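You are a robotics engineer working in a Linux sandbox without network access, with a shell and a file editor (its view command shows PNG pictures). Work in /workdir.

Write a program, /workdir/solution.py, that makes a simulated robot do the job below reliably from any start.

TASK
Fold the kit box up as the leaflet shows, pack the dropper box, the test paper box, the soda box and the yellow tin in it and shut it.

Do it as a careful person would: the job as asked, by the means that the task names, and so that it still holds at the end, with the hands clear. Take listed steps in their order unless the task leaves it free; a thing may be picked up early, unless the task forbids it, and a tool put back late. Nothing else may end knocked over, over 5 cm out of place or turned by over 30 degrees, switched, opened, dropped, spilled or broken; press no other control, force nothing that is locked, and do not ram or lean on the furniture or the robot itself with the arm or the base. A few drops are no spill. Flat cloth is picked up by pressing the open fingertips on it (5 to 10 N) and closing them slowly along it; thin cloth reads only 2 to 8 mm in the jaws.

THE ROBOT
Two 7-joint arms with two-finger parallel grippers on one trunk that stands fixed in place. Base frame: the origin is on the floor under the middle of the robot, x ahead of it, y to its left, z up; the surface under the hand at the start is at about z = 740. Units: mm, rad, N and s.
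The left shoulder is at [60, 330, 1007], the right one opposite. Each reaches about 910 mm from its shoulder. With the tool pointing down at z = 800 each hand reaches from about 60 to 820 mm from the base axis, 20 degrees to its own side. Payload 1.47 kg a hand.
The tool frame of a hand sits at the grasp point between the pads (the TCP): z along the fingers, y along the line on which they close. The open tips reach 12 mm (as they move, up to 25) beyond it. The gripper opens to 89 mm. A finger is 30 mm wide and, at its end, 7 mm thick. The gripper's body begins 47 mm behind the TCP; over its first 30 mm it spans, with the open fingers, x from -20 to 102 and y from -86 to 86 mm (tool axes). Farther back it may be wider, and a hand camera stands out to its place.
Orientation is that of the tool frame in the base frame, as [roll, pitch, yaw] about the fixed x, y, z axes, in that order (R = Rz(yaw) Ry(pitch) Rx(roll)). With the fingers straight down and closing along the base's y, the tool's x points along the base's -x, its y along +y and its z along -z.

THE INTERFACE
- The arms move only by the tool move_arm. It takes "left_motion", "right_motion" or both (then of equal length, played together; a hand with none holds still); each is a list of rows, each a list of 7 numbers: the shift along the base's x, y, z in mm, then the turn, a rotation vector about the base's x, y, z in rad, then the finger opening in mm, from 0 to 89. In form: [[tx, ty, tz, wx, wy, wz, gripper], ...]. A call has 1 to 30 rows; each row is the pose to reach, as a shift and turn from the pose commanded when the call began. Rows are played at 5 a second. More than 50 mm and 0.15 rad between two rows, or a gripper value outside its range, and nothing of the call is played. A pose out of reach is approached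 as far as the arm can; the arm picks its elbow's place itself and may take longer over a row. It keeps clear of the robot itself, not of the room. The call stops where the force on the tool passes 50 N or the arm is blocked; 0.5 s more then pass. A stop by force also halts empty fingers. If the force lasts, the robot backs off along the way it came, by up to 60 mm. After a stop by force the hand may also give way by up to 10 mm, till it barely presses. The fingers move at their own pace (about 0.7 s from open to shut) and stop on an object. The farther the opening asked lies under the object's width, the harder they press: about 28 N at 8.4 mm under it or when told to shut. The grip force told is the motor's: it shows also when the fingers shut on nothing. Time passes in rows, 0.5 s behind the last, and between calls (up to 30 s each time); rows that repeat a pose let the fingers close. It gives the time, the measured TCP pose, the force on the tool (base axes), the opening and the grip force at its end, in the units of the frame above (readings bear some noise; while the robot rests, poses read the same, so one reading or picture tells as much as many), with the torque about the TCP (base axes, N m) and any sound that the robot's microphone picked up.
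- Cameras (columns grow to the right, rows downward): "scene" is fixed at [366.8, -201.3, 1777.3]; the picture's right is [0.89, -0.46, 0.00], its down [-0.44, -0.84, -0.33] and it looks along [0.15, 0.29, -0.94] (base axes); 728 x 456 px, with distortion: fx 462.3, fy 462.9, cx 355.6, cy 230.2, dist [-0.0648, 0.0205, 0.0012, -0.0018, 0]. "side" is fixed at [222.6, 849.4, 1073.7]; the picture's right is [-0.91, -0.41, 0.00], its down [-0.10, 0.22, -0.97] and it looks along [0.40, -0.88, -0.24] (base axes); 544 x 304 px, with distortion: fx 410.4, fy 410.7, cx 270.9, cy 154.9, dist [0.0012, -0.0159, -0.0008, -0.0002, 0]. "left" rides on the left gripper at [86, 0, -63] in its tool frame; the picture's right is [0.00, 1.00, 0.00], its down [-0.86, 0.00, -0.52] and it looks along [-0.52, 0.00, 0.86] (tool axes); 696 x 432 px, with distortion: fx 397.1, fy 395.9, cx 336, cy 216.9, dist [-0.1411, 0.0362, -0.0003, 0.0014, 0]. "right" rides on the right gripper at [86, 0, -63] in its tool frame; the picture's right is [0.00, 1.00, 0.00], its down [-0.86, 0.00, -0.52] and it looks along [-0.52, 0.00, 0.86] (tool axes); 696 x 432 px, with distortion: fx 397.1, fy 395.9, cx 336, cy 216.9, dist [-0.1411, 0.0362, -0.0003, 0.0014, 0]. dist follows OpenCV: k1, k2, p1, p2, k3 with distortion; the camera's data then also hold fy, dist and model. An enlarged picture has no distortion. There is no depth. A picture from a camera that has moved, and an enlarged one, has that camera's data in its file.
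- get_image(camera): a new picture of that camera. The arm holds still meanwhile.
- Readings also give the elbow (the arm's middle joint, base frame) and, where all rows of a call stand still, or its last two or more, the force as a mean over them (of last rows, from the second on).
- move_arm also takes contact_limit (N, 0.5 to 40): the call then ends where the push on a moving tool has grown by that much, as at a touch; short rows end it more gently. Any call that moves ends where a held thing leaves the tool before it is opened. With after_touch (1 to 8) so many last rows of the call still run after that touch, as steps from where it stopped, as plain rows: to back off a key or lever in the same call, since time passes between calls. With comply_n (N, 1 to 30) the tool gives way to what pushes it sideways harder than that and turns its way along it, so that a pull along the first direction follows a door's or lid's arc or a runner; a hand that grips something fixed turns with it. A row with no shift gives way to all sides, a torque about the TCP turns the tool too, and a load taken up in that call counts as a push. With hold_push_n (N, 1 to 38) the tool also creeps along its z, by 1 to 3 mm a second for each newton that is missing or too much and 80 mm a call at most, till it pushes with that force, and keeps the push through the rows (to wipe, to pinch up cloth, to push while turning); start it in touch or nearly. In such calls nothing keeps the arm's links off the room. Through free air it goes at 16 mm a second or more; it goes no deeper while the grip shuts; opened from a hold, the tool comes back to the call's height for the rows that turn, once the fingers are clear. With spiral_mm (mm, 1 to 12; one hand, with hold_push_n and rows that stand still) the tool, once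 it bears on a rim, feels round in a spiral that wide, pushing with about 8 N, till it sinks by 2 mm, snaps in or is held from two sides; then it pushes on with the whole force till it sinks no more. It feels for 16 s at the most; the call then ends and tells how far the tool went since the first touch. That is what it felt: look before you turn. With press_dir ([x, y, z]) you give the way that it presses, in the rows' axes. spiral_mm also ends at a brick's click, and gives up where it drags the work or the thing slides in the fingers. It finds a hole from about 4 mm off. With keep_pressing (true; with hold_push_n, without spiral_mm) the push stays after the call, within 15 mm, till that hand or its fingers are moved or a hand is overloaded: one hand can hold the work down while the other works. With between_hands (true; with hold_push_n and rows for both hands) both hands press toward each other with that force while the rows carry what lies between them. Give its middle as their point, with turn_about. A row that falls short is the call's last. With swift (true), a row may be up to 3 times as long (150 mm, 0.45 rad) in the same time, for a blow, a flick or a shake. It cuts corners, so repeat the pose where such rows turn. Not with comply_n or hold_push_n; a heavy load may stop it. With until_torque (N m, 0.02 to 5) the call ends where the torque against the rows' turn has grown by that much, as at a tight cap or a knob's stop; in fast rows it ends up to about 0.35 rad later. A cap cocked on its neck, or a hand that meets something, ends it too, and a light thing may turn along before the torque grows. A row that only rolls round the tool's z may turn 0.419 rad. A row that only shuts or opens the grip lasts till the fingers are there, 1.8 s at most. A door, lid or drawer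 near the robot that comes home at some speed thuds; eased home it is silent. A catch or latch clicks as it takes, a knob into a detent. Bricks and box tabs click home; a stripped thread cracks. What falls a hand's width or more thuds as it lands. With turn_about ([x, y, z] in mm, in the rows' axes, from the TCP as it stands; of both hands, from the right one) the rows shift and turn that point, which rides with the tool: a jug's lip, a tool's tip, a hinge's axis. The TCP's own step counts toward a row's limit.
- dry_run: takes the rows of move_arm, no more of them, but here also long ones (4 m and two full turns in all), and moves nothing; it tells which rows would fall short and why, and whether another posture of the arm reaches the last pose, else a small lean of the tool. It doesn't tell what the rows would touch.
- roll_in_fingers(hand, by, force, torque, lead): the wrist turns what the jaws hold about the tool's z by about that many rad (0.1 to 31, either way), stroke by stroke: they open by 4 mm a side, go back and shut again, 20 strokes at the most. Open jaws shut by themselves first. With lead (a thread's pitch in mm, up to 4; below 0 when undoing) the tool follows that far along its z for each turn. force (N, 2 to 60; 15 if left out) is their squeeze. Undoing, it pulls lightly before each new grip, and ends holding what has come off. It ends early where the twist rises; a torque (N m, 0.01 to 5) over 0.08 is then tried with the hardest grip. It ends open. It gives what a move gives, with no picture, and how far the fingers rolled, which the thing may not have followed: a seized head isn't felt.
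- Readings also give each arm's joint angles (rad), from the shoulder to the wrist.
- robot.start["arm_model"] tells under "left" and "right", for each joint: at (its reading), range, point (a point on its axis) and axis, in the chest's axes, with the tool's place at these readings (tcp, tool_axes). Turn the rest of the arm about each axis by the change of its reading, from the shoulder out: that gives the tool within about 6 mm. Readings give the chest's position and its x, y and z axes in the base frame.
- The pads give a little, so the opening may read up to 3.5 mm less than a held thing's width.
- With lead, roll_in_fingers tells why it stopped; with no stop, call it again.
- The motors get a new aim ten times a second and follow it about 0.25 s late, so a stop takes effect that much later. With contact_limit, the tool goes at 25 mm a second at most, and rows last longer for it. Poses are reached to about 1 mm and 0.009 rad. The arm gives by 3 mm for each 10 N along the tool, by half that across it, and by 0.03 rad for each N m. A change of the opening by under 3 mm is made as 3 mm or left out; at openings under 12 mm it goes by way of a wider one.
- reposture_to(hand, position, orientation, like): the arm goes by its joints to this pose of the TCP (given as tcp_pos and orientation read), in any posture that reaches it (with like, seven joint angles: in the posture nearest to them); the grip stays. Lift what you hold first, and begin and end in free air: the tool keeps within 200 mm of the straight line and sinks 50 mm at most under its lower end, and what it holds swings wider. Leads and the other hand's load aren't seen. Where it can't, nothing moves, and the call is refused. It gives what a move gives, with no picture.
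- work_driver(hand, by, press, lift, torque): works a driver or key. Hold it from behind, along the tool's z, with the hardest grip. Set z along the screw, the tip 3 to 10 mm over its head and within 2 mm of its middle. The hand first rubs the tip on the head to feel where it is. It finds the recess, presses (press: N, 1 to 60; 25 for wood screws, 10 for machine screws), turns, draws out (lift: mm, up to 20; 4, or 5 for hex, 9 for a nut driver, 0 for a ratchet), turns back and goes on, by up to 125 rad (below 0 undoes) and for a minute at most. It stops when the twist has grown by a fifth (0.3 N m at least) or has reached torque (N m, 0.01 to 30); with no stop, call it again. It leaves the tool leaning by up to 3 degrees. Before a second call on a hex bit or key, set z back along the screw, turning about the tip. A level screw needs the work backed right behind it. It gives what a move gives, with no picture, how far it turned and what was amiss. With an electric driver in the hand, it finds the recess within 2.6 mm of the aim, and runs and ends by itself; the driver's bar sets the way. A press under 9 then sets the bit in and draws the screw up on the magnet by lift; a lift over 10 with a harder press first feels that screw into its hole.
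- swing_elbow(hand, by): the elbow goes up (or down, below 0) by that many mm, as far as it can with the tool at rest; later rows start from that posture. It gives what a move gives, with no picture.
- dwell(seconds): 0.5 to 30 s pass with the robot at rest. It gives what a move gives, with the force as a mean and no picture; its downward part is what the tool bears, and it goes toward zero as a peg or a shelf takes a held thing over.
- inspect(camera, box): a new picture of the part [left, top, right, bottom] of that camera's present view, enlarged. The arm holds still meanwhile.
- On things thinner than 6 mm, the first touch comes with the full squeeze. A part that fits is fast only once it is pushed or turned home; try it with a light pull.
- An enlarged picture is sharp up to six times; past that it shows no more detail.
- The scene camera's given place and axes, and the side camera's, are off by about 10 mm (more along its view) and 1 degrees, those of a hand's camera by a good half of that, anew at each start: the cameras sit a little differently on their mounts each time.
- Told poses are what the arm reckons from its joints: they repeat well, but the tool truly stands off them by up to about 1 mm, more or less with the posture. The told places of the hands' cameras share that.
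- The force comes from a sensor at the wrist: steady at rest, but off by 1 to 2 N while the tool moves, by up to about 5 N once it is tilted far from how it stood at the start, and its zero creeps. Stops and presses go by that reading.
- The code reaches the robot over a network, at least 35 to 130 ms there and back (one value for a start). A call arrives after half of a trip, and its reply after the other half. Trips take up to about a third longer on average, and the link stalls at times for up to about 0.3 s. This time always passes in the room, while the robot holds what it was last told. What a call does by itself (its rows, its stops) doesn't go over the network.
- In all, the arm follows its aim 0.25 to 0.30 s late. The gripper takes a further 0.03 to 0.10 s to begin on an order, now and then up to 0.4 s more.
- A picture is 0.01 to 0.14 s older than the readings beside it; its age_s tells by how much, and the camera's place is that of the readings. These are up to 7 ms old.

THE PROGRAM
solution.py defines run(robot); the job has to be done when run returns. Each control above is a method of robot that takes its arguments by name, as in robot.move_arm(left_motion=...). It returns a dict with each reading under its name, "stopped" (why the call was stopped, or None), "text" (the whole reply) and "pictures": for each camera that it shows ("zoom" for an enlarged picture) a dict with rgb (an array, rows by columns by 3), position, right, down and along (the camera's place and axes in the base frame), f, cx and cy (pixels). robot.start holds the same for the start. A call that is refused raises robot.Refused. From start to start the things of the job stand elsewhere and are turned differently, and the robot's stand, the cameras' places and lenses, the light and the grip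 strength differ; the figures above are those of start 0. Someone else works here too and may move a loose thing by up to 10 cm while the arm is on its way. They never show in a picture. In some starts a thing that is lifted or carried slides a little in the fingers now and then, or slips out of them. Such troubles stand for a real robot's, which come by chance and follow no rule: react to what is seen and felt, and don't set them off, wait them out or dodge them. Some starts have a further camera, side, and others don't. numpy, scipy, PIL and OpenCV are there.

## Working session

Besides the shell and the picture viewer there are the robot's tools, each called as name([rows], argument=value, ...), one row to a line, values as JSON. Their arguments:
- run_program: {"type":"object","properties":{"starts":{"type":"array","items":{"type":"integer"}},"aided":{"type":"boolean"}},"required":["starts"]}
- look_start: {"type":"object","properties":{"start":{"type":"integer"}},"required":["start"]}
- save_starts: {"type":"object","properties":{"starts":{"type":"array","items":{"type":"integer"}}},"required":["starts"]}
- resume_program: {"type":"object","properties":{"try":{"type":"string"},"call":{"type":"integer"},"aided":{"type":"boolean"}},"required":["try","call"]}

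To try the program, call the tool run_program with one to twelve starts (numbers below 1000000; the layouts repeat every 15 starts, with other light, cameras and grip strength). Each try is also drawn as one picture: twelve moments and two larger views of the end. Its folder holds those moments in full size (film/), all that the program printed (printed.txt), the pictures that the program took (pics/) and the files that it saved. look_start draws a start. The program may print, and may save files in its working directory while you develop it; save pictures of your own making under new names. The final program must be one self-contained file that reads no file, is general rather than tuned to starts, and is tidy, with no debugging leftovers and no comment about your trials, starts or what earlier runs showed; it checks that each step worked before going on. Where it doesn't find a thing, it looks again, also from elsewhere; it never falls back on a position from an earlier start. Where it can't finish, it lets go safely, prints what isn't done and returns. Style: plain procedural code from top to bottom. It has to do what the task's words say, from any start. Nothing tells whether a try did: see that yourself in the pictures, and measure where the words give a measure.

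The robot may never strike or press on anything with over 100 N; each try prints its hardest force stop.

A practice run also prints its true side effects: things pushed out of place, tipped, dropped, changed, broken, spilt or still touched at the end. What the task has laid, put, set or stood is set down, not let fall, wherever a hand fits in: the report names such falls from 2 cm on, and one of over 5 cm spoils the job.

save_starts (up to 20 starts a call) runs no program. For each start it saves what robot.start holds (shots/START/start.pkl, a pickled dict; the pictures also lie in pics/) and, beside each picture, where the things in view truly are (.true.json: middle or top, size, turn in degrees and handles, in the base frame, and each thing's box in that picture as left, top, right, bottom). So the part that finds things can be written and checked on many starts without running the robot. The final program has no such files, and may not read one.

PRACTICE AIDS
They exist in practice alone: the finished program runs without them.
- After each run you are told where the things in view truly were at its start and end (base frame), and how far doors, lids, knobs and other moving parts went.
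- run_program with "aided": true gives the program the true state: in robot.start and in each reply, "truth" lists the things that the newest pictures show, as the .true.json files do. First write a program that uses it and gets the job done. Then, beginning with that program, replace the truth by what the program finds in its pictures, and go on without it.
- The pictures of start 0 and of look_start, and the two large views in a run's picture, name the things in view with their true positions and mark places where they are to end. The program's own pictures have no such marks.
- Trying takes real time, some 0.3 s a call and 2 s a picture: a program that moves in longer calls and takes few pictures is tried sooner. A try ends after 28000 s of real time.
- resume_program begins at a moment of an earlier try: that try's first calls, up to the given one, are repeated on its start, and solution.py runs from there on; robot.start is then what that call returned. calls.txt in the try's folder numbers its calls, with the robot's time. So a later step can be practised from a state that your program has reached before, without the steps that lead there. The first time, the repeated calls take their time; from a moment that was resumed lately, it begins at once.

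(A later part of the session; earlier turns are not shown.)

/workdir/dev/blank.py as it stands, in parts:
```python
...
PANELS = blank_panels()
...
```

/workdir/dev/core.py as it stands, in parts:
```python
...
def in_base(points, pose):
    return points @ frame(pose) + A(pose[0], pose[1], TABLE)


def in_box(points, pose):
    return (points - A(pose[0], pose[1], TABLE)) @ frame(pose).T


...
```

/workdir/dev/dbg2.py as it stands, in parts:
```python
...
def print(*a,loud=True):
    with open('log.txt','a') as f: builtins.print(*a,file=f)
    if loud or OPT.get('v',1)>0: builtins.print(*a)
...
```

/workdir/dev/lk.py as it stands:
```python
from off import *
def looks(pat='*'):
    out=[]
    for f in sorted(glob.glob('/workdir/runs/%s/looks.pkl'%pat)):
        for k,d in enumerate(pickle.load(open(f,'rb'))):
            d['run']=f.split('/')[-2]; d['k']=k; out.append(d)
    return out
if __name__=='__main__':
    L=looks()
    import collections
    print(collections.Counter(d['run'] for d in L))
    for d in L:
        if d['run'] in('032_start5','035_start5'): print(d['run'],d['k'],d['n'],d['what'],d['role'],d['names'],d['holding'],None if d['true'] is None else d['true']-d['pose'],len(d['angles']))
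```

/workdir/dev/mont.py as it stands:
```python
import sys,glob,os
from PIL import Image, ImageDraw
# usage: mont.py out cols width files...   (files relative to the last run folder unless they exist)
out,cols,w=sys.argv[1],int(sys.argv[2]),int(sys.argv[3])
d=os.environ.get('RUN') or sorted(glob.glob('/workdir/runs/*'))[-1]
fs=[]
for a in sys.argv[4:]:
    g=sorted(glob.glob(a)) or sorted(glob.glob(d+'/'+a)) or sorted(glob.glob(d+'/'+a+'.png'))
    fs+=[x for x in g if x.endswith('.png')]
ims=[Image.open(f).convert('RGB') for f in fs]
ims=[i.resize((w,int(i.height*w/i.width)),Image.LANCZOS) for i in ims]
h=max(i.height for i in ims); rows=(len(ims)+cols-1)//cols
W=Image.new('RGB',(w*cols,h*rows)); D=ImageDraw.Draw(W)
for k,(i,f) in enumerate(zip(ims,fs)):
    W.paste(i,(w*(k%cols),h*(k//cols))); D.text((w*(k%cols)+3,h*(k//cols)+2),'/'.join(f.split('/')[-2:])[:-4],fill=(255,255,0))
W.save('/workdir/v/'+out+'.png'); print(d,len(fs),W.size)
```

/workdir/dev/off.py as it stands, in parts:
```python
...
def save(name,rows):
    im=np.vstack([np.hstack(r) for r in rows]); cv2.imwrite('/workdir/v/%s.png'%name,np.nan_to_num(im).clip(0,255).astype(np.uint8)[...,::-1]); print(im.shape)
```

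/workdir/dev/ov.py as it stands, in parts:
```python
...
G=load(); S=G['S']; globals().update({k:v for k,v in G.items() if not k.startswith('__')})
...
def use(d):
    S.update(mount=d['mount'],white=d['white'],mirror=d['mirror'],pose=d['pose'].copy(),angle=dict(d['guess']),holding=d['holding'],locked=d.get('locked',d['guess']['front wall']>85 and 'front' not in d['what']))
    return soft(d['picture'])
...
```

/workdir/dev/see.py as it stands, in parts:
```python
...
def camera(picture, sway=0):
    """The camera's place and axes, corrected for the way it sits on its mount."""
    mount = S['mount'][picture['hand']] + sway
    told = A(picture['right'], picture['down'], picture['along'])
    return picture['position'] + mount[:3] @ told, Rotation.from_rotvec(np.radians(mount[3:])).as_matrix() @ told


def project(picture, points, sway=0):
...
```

```bash
cd /workdir/runs; for s in 1 2 3 4 7 9 12 13; do echo "--- $s"; sed -n '/== 9 /,/== 11/p' 040_start$s/log.txt | grep -v "SHORT\|sc[0-9]* .s | err\|^==" | sed 's/\[[0-9]\{3\}\.[^]]*\] //; s/front e[+-]=[0-9]* *//g; s/side[+-]=[0-9]* *//g; s/[lr]\[ *[-0-9.]* */[/' | grep -v "closing *$" | tr -s ' ' | tr '\n' ';' | cut -c1-1150; echo; done
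```

```text
--- 1
 #180 sc1257 7s front w=1 wall to=0 | err [ 0.4 -0.2 -0.1] ; lift 0.7 [47.3 0.7] [46.1 13.1] [42.1 25.7] [33.4 38.4] [-1. -8.6 3.1]; further [-129.6 50.4] F[-3.5 -7.9 9.1] w54.1; #192 lifted wall to=21; over [-112.9 42.5] F[-0.7 -3.5 1.2] w52.8; pinch [-135. 19.6] F[-0.6 2.3 1. ] w2.9; #206 sc1102 8s front w=42 wall to=17 | err [ 0.4 0.8 -0.2] front w=41 wall to=31; #213 sc1116 7s front w=42 wall to=17 | err [ 0.4 0.8 -0.1] ; #217 rolled front w=88 wall to=74 inner w=11 ; #220 backed wall to=82 inner w=8 ; down [-74.4 21.4] F[0.2 0.3 3.8] w35.8; #223 down front w=90 wall to=98 inner w=44 ; closing [-78.8 17.4] F[-0.1 -0.9 6.1] w29.1; #226 closing inner w=57; closing [-79.2 18.2] F[2.2 2.2 1.9] w22.7; #229 closing wall to=87 inner w=72; closing [-80.8 18.7] F[1.8 3.1 1. ] w17.3; #232 closing wall to=80 inner w=85 ; closing [-83.2 19.4] F[ 1.1 -0.9 1.8] w11.2; #235 closing wall to=70 inner w=107 ; seat [-83.9 18.9] F[-5.1 -4.4 15.2] w9.3; #245 sc1302 10s front w=102 wall to=95 | err [ 0.1 -0.6 -0.1] wall to=77 inner w=101; #254 heard: click, click; hold front wall [-75.1 51.9] F[-5.9 -0.1 20.9] w0.0;

--- 2
 #182 sc1182 14s front w=0 wall to=0 | err [-0. -0.4 0. ] ; lift 0.9 [48. 0.8] [46.4 13. ] [42.6 25.4] [33.9 38.3] [-0.4 -8.5 3. ]; further [-130.5 50. ] F[-2.8 -7.6 8.2] w54.8; #194 lifted wall to=21; over [-114. 42.7] F[ 1.3 -2.7 0.6] w52.8; pinch [-135.9 19.8] F[1.3 2.7 0.3] w3.2; #208 sc1009 7s front w=41 wall to=18 | err [-0.5 -0.5 -0.2] front w=41 wall to=31; #215 sc1023 7s front w=41 wall to=18 | err [-0.2 -0.7 0. ] ; #219 rolled front w=90 wall to=71 inner w=11 ; #222 backed wall to=82 inner w=9 ; down [-74.8 20.7] F[-0.2 0.2 4. ] w36.0; #225 down wall to=97 inner w=45 ; closing [-78.6 16.8] F[ 0.7 -0.7 5. ] w29.2; #228 closing inner w=57; closing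 [-79.3 17.4] F[2. 3.1 1.2] w22.8; #231 closing wall to=87 inner w=73; closing [-81.5 18.2] F[ 2.9 2.6 -0.3] w15.6; #234 closing wall to=76 inner w=92; closing [-83.4 18.5] F[ 3.4 0.6 -0.4] w10.8; #237 closing wall to=69 inner w=107; seat [-84. 17.9] F[-3.3 -4.4 14.9] w9.6; #247 sc1103 8s front w=88 wall to=94 | err [-0.6 -0.2 -0. ] wall to=77 inner w=101; #256 heard: click, click; hold front wall [-75.9 51.5] F[-4.4 -2.6 20.4] w0.0;

--- 3
 #179 sc1308 9s front w=0 wall to=1 | err [-1.1 -0.2 0.3] ; lift 0.7 [47.7 0.4] [46.5 12.7] [42.4 24.5] [33.7 38.5] [-0.3 -7.6 3. ]; further [-130.1 49.9] F[-3.4 -8. 9.7] w53.6; #191 lifted wall to=22; over [-113.5 42.7] F[ 1.4 -3.4 1.6] w52.4; pinch [-135.7 19.1] F[0.9 2.6 0.8] w2.8; #205 sc1100 8s front w=41 wall to=18 | err [-1.1 0.1 0. ] front w=41 wall to=31; #212 sc1073 7s front w=41 wall to=18 | err [-1.1 0.5 0.3] ; #216 rolled front w=89 wall to=73 inner w=11 ; #219 backed wall to=84 inner w=8 ; down [-74.3 20.2] F[ 0.2 -0. 3.7] w36.9; #222 down wall to=95 inner w=47 ; closing [-78.3 16.8] F[-0.3 -1.1 6.4] w30.1; #225 closing inner w=57; closing [-78.6 17.6] F[2.7 2.5 1.8] w23.6; #228 closing wall to=89 inner w=69; closing [-80.9 18.3] F[1. 2.3 2.1] w16.4; #231 closing wall to=78 inner w=89 ; closing [-83.2 18.6] F[-0.8 -1. 5.3] w10.8; #234 closing wall to=69 inner w=107; seat [-83.8 18.3] F[-6.9 -2.8 18. ] w9.3; #244 sc1420 8s front w=90 wall to=94 | err [-0.1 -1.6 0.2] wall to=76 inner w=102; #253 heard: click, click; hold front wall [-75.5 50.6] F[-3.9 0.3 20.1] w0.0;

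--- 4
 #195 sc1099 7s front w=1 wall to=0 | err [0.3 0.9 0.1] ; lift 0.4 [47.2 0.3] [46. 12.6] [42.2 24.6] [33.5 38.1] [-1.6 -9.1 3. ]; further [-129.1 50.2] F[-3.2 -7.3 8.6] w53.7; #207 lifted wall to=22; over [-113.2 43.3] F[ 1.1 -3.8 1.4] w52.4; pinch [-134.7 19. ] F[-1.2 1.9 0.9] w2.9; #221 sc1044 8s front w=41 wall to=18 | err [-0.2 0.4 0.2] front w=41 wall to=30; #228 sc1050 8s front w=41 wall to=18 | err [-0.2 0.4 0.2] ; #232 rolled front w=88 wall to=73 inner w=11 ; #235 backed wall to=84 inner w=9 ; down [-73.7 21.5] F[0.1 0.2 3.7] w35.6; #238 down front w=90 wall to=97 inner w=45 ; #239 stopped: stopped in row 5 (left hand): the held thing left the tool; the commanded pose is now the [-77.7 18. ] F[ 2.3 0.2 -0.5] r[ 1. 35.4 9.3] F[ 0.4 1.2 27.3]; closing [-78.1 17.6] F[ 0.9 -0.4 5. ] w28.4; #242 closing inner w=58; closing [-78.6 18.1] F[2.7 2.9 2.2] w23.1; #245 closing wall to=91 inner w=68; closing [-79.7 18.8] F[3.6 3. 0.7] w17.2; #248 closing wall to=81 inner w=85; closing [-82.6 19.5] F[0.6 1.1 2.5] w10.8; #251 closing wall to=69 inner w=107; seat [-83.6 18.8] F[-4.2 -1.7 15. ] w9.2; #261 sc1209 9s front w=101 wall to=95 | 

--- 7
 #251 sc1092 7s front w=0 wall to=1 | err [0.1 0.3 0.1] ; lift 0.6 [47. 0.6] [46. 13.2] [42.2 25.3] [33.3 38.1] [-0.4 -8.4 2.5]; further [-129.9 49.8] F[-4.1 -8.9 10.2] w54.1; #263 lifted wall to=21; over [-113.3 42.7] F[-0.2 -2.8 -0.1] w52.5; pinch [-135.1 19.6] F[-0.1 2.5 -0.3] w2.9; #277 sc995 8s front w=41 wall to=18 | err [ 0.3 -0.9 0.1] front w=41 wall to=31; #284 sc948 17s front w=41 wall to=18 | err [ 0.3 -0.5 0.1] ; #288 rolled front w=88 wall to=74 inner w=10 ; #289 stopped: stopped in row 12 (left hand): the held thing left the tool; the commanded pose is now the [-71.6 47.6] F[ 0.6 -1.3 1.6] r[ 1. 34.4 9. ] F[-0.4 0.4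 27.4]; #292 backed front w=90 wall to=81 inner w=7 ; down [-74.8 20.6] F[ 1. -1.1 3.2] w34.8; #295 down wall to=98 inner w=46 ; closing [-78.1 16.3] F[ 0.7 -0.1 3.6] w29.1; #298 closing inner w=57; closing [-78.7 17.1] F[1.2 2.7 0.1] w23.9; #301 closing wall to=92 inner w=66; closing [-80.5 17.9] F[ 1.8 3.3 -1.2] w17.2; #304 closing wall to=80 inner w=86 ; closing [-82.9 18.4] F[ 0.8 0. -1.3] w10.9; #307 closing wall to=69 inner w=107 ; seat [-84. 17.7] F[-6.9 -5. 17.5] w9.1; #317 sc1009 10s front w=87 wall

--- 9
 #180 sc1330 9s front w=0 wall to=1 | err [ 0.1 -0.8 -0. ] ; lift 1.1 [47.4 0.6] [46.1 13.1] [42.3 25.8] [33.2 38.1] [-1.3 -8.4 3.5]; further [-129. 50.3] F[-4.1 -7.6 9.9] w53.6; #192 lifted wall to=22; over [-113.3 42.5] F[ 0.1 -2.8 1.3] w52.4; pinch [-134.9 19.9] F[0.1 3.3 1.5] w3.2; #206 sc1126 8s front w=41 wall to=18 | err [0.4 0.6 0.1] front w=41 wall to=31; #213 sc1178 7s front w=41 wall to=18 | err [0.6 0.3 0.1] ; #217 rolled front w=88 wall to=73 inner w=11 ; #220 backed front w=90 wall to=80 inner w=8 ; down [-75. 24.1] F[-0.8 -2.6 9.7] w36.4; #223 down wall to=98 inner w=45 ; closing [-78.2 18.6] F[ 0.7 -2.4 8.6] w29.5; #226 closing inner w=54; closing [-78.4 18.9] F[3.8 2.5 2.6] w23.9; #229 closing wall to=96 inner w=59 ; closing [-80.4 19.6] F[3.4 1.7 2.8] w18.0; #232 closing wall to=85 inner w=78 ; closing [-81.7 20.3] F[3.6 0.3 2.2] w14.4; #235 closing wall to=74 inner w=95; wiggle [-83. 15.9] F[ 1.1 -1.3 -1.9] w11.2; #239 wiggle wall to=66 inner w=111; seat [-83.7 15.8] F[-4.5 -5. 8.9] w9.2; #249 sc1523 10s front w=92 wall to=94 | err [ 0.4 -0.9 -0.2] wall to=76 inner w=102; #258 heard: click, click; hold front wall 

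--- 12
 #221 sc1189 8s front w=0 wall to=2 | err [-0.4 -1.5 0.1] ; lift 0.6 [46.9 0.7] [45.7 12.7] [41.8 24.7] [32.5 38.4] [-1.5 -7.4 3.4]; further [-128.5 50.8] F[-4.2 -7. 9.3] w53.6; #233 lifted wall to=22; over [-112.7 43. ] F[-1.8 -2.1 1.1] w52.4; pinch [-134.3 19.6] F[-1.2 2.7 1.4] w2.7; #239 stopped: stopped in row 1 (left hand): the force on the tool passed its limit at 50 N (the readings [37.1 9.4] F[-0.7 -0. 2.3] r[ 1.6 -113.5 64. ] F[-0.3 0.1 0.6];raising the front wall: stopped in row 1 (left hand): the force on the tool passed its limit at 50 N (the readings are from after the stop); the commanded pose is now the measured one; hold floor rear [33.3 9. ] F[-8. 3.9 26.2] w0.0; #263 sc1165 17s front w=36 wall to=10 | err [-3.6 2. -0. ] ; #270 sc1129 12s front w=36 wall to=10 | err [-2.4 1. 0.3] ; #274 rolled front w=88 wall to=71 inner w=11 ; #277 backed wall to=80 inner w=8 ; down [-75.1 22.4] F[-1.9 -2. 6.1] w36.1; #280 down front w=90 wall to=96 inner w=45 ; closing [-78.9 18.2] F[-0.6 -1.1 6.2] w30.0; #283 closing inner w=55; closing [-78.9 18.5] F[0.9 0.9 3.8] w24.3; #286 closing inner w=60; closing [-81.2 19.4] F[1.8 1.1 2.8

--- 13
 #200 sc1159 7s front w=0 wall to=2 | err [-0.3 0.3 0. ] ; lift 0.5 [46.6 0.4] [45.3 12.5] [41.3 25.8] [33. 38.1] [-1.1 -8.6 3.1]; further [-128.5 50.4] F[-4.4 -8.1 10. ] w53.9; #212 lifted wall to=22; over [-112.3 42.8] F[ 0.5 -2.5 0.6] w52.8; pinch [-134.6 19.2] F[-0.4 2.7 1.1] w2.8; #226 sc925 7s front w=40 wall to=6 | err [-0.2 0.3 0.2] front w=41 wall to=31; #233 sc940 8s front w=40 wall to=6 | err [-0.2 0.3 0.2] ; #237 rolled front w=88 wall to=72 inner w=11 ; #240 backed wall to=84 inner w=9 ; down [-74.2 21.6] F[ 0.5 -1.2 5.1] w35.3; #243 down wall to=97 inner w=46 ; closing [-77.6 17.6] F[ 0.2 -0.7 5.8] w28.7; #246 closing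 inner w=58; closing [-78.2 17.9] F[0.2 2.5 3.5] w22.8; #249 closing wall to=89 inner w=70; closing [-79.8 18.9] F[1.7 2.8 1. ] w16.1; #252 closing wall to=78 inner w=90; closing [-81.9 19.2] F[1.9 1.8 3.1] w10.8; #255 closing wall to=69 inner w=107; seat [-82.6 19. ] F[-4.6 -0.3 14.7] w9.1; #265 sc1018 12s front w=100 wall to=94 | err [-0.5 -1.3 0.1] wall to=77 inner w=101; #274 heard: click, click; hold front wall [-75.6 51.7] F[-6.5 -0.4 21.4] w0.0;
```

```bash
cd /workdir/runs; grep -h holder 040_*/log.txt | head; sed -n '108,118p' 040_start4/calls.txt; sed -n '234,242p' 040_start12/calls.txt; ls 040_start12/*.png 040_start4/*.png; grep -h "^   hold " 040_*/log.txt | awk '{print $2,$3}' | sort | uniq -c; grep -c SHORT 040_*/log.txt;  sed -n '/== 15 /,$p' 040_start3/log.txt | cut -c1-140 | head -40
```

```text
108 222.2 s move_arm
109 224.7 s move_arm
110 224.8 s get_image
111 227.9 s get_image
112 228.1 s get_image
113 231.1 s move_arm
114 233.5 s move_arm
115 234.9 s move_arm
116 235.0 s get_image
117 235.2 s inspect
118 235.4 s get_image
234 478.3 s move_arm
235 482.5 s move_arm
236 483.8 s move_arm
237 487.5 s move_arm
238 493.9 s move_arm
239 494.8 s move_arm
240 494.9 s get_image
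241 495.1 s inspect
242 495.2 s get_image
040_start12/chart.png
040_start12/film.png
040_start12/stop239_scene.png
040_start12/stop239_side.png
040_start4/chart.png
040_start4/film.png
040_start4/stop115_scene.png
040_start4/stop115_side.png
      8 floor front
     17 floor rear
     16 front wall
      4 lid l[
      4 lid r[
040_start1/log.txt:9
040_start12/log.txt:14
040_start13/log.txt:12
040_start2/log.txt:11
040_start3/log.txt:8
040_start4/log.txt:9
040_start7/log.txt:10
040_start9/log.txt:8
== 15 #365 t=701 packing the dropper box
   #371 [510.1 -66.5  -0.4] sc623 3s | err [-2.5  2.1 -0.7] 
   see dropper box right 92 0.9 [ 813.  -286.6] err [-0.   0.4] 1
   grip dropper box 31.3 8.18 [-0.2 -0. ]
   #380 heard: thud
   #380 stopped: stopped in row 8 (right hand): the held thing left the tool; the commanded pose is now the l[-72.4 486.  249.3] F[-0.1 -0.2
packing the dropper box: stopped in row 8 (right hand): the held thing left the tool; the commanded pose is now the measured one
   #386 [510.4 -66.5  -0. ] sc603 2s | err [-2.2  2.1 -0.3] 
   see dropper box right 90 0.82 [ 631.9 -157.7] err [2.9 2.3] -1
   see dropper box right 90 0.93 [ 629.5 -160.7] err [ 0.5 -0.7] 1
   see dropper box right 44 0.92 [ 629.2 -160.4] err [ 0.2 -0.4] 1
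   grip dropper box 29.4 6.0 [0. 0.]
   put dropper box True [-25.1  35.4  11.4] 6.0 29.4
   #409 [510.7 -66.5  -0.1] sc629 2s | err [-2.1  2.3 -0.1] 
   see dropper box top 0 0.98 [484.6 -30.3] err [-0.4  0.7] 0
== 16 #409 t=769 packing the yellow tin
   #413 [510.7 -66.5  -0.2] sc633 2s | err [-2.1  2.3 -0.2] 
   see dropper box top 0 0.98 [484.6 -30.3] err [-0.4  0.7] 0
   see yellow tin left 0 0.89 [631.6 340.1] err [1.6 1.1] 72
   grip yellow tin 45.6 5.0 [0. 0.]
   #424 heard: thud
   #424 stopped: stopped in row 7 (left hand): the held thing left the tool; the commanded pose is now the  l[ 78.7 203.2 239.4] F[-0.1  0.5
packing the yellow tin: stopped in row 7 (left hand): the held thing left the tool; the commanded pose is now the measured one
   #432 [510.3 -70.8   1.7] sc620 3s | err [-2.1  2.2  0.1] back wa=34
   see dropper box top 0 0.98 [483.7 -33.8] err [-0.3  1.2] 0
   see yellow tin left 0 0 None 
   see yellow tin left 0 0 None 
   see yellow tin left 120 0.75 [703.8 186.4] err [ 8.8 -2.6] -27
   see yellow tin left 120 0.72 [701.9 181.9] err [ 6.9 -7.1] -27
   see yellow tin left 120 0.57 [699.8 185.5] err [ 4.8 -3.5] -27
   see yellow tin left 120 0.56 [696.4 182.3] err [ 1.4 -6.7] -27
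   see yellow tin left 120 0.71 [701.7 182.1] err [ 6.7 -6.9] -27
packing the yellow tin: the yellow tin can't be made out
   #637 [502.9 -85.1   0.5] sc490 2s | err [-2.3  1.7  0.5] back wa=28 lid=-2
   see dropper box top 0 0.96 [477.3 -46.3] err [-0.7  0.7] 1
   see yellow tin left 120 0.71 [701.8 182.4] err [ 6.8 -6.6] -27
   see yellow tin left 120 0.57 [699.8 185. ] err [ 4.8 -4. ] -27
   see yellow tin left 120 0.75 [703.1 186. ] err [ 8.1 -3. ] -27
   see yellow tin left 120 0.71 [701.6 181.8] err [ 6.6 -7.2] -27
   see yellow tin left 120 0.58 [699.7 185.2] err [ 4.7 -3.8] -27
```

```bash
cd /workdir/dev; python3 mont.py out 2 700 ../runs/040_start12/stop*.png ../runs/040_start4/stop*.png
```

```text
/workdir/runs/040_start9 4 (1400, 870)
```

View /workdir/v/out.png

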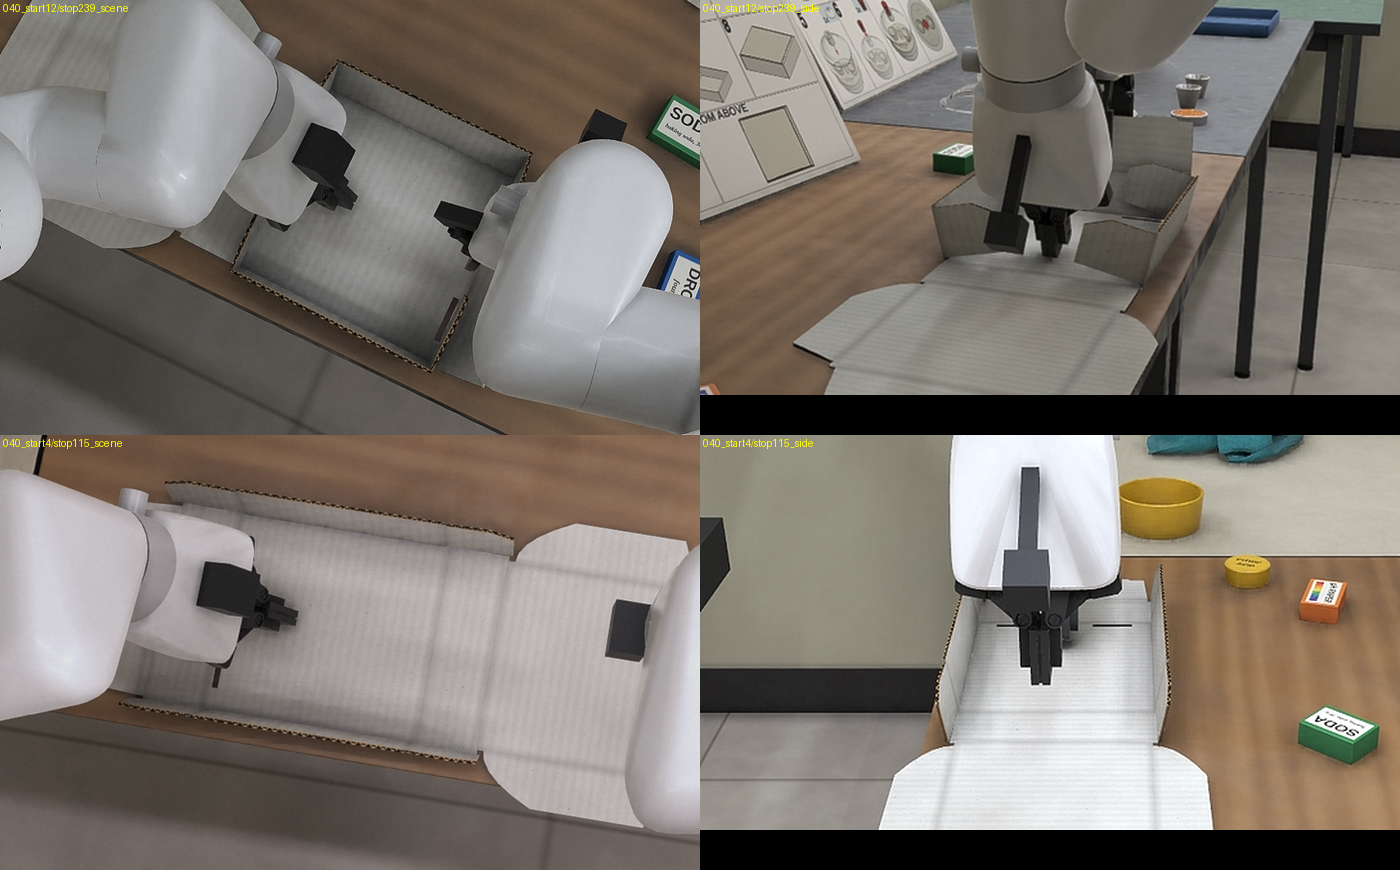

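```bash
cd /workdir/dev; python3 tf.py '040*' > /tmp/tf.txt; grep -v "front w wall" /tmp/tf.txt | cut -c1-110 | awk '{print}' | grep -v "^040.* [lr]  *\[.*wall to" | head -70
```

```text
Still running in the background as job /tmp/bash_jobs.1000/05d92c3c9662 (pid 6429).
```

```bash
cd /workdir/dev; cat > ov2.py <<'EOF'
from ov import *
def draw(P,pose,ang,k=1.4,col=(0,255,0)):
    im=cv2.resize(np.asarray(P['rgb']),None,fx=k,fy=k,interpolation=cv2.INTER_CUBIC)
    pts,_=G['contour'](in_box(camera(P)[0],pose),ang,PANELS)
    for x,y in (project(P,in_base(pts,pose))+0.5)*k-0.5:
        if 0<=x<im.shape[1] and 0<=y<im.shape[0]: cv2.circle(im,(int(round(x)),int(round(y))),1,col,-1)
    return im
def merge(a):
    a=dict(a)
    if 'wall top' in a and 'inner wall' in a: a['wall top']=(a['wall top']+a['inner wall'])/2
    else: a.pop('wall top',0)
    a.pop('inner wall',0); return a
if __name__=='__main__':
    ims=[]
    for a in sys.argv[1:]:
        run,n=a.split(':'); d=[d for d in looks(run) if abs(d['n']-int(n))<2][0]; P=use(d); ang={**d['guess'],**merge(d['angles'])}
        print(a,d['pose']-d['true'],{n:round(v) for n,v in ang.items()})
        for p in [P]+d.get('more',[]): ims.append(draw(p,d['true'],ang))
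    if len(ims)%2: ims.append(ims[-1]*0)
    save('out',[ims[i:i+2] for i in range(0,len(ims),2)])
EOF
python3 ov2.py 040_start1:393 040_start4:410 040_start1:489 040_start4:490
```

```text
040_start1:393 [-0.3 -1.4 -0.3] {'floor': 0, 'front wall': 89, 'wall top': 90, 'inner wall': 0, 'back wall': 39, 'lid': 0, 'flap': 53, ('side', 1): 89, ('front ear', 1): 80, ('back ear', 1): 86, ('wing', 1): 91, ('side', -1): 89, ('front ear', -1): 90, ('back ear', -1): 85, ('wing', -1): 89}
040_start4:410 [-0.4 -0.  -0. ] {'floor': 0, 'front wall': 89, 'wall top': 90, 'inner wall': 0, 'back wall': 39, 'lid': 0, 'flap': 52, ('side', 1): 90, ('front ear', 1): 90, ('back ear', 1): 95, ('wing', 1): 103, ('side', -1): 90, ('front ear', -1): 90, ('back ear', -1): 86, ('wing', -1): 88}
040_start1:489 [ 0.4  0.  -0.3] {'floor': 0, 'front wall': 89, 'wall top': 90, 'inner wall': 0, 'back wall': 39, 'lid': 0, 'flap': 50, ('side', 1): 89, ('front ear', 1): 80, ('back ear', 1): 86, ('wing', 1): 92, ('side', -1): 89, ('front ear', -1): 90, ('back ear', -1): 85, ('wing', -1): 89}
040_start4:490 [ 0.5 -0.5  0.6] {'floor': 0, 'front wall': 89, 'wall top': 90, 'inner wall': 0, 'back wall': 49, 'lid': 0, 'flap': 52, ('side', 1): 90, ('front ear', 1): 90, ('back ear', 1): 87, ('wing', 1): 117, ('side', -1): 90, ('front ear', -1): 90, ('back ear', -1): 86, ('wing', -1): 98}
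(1815, 1948, 3)
```

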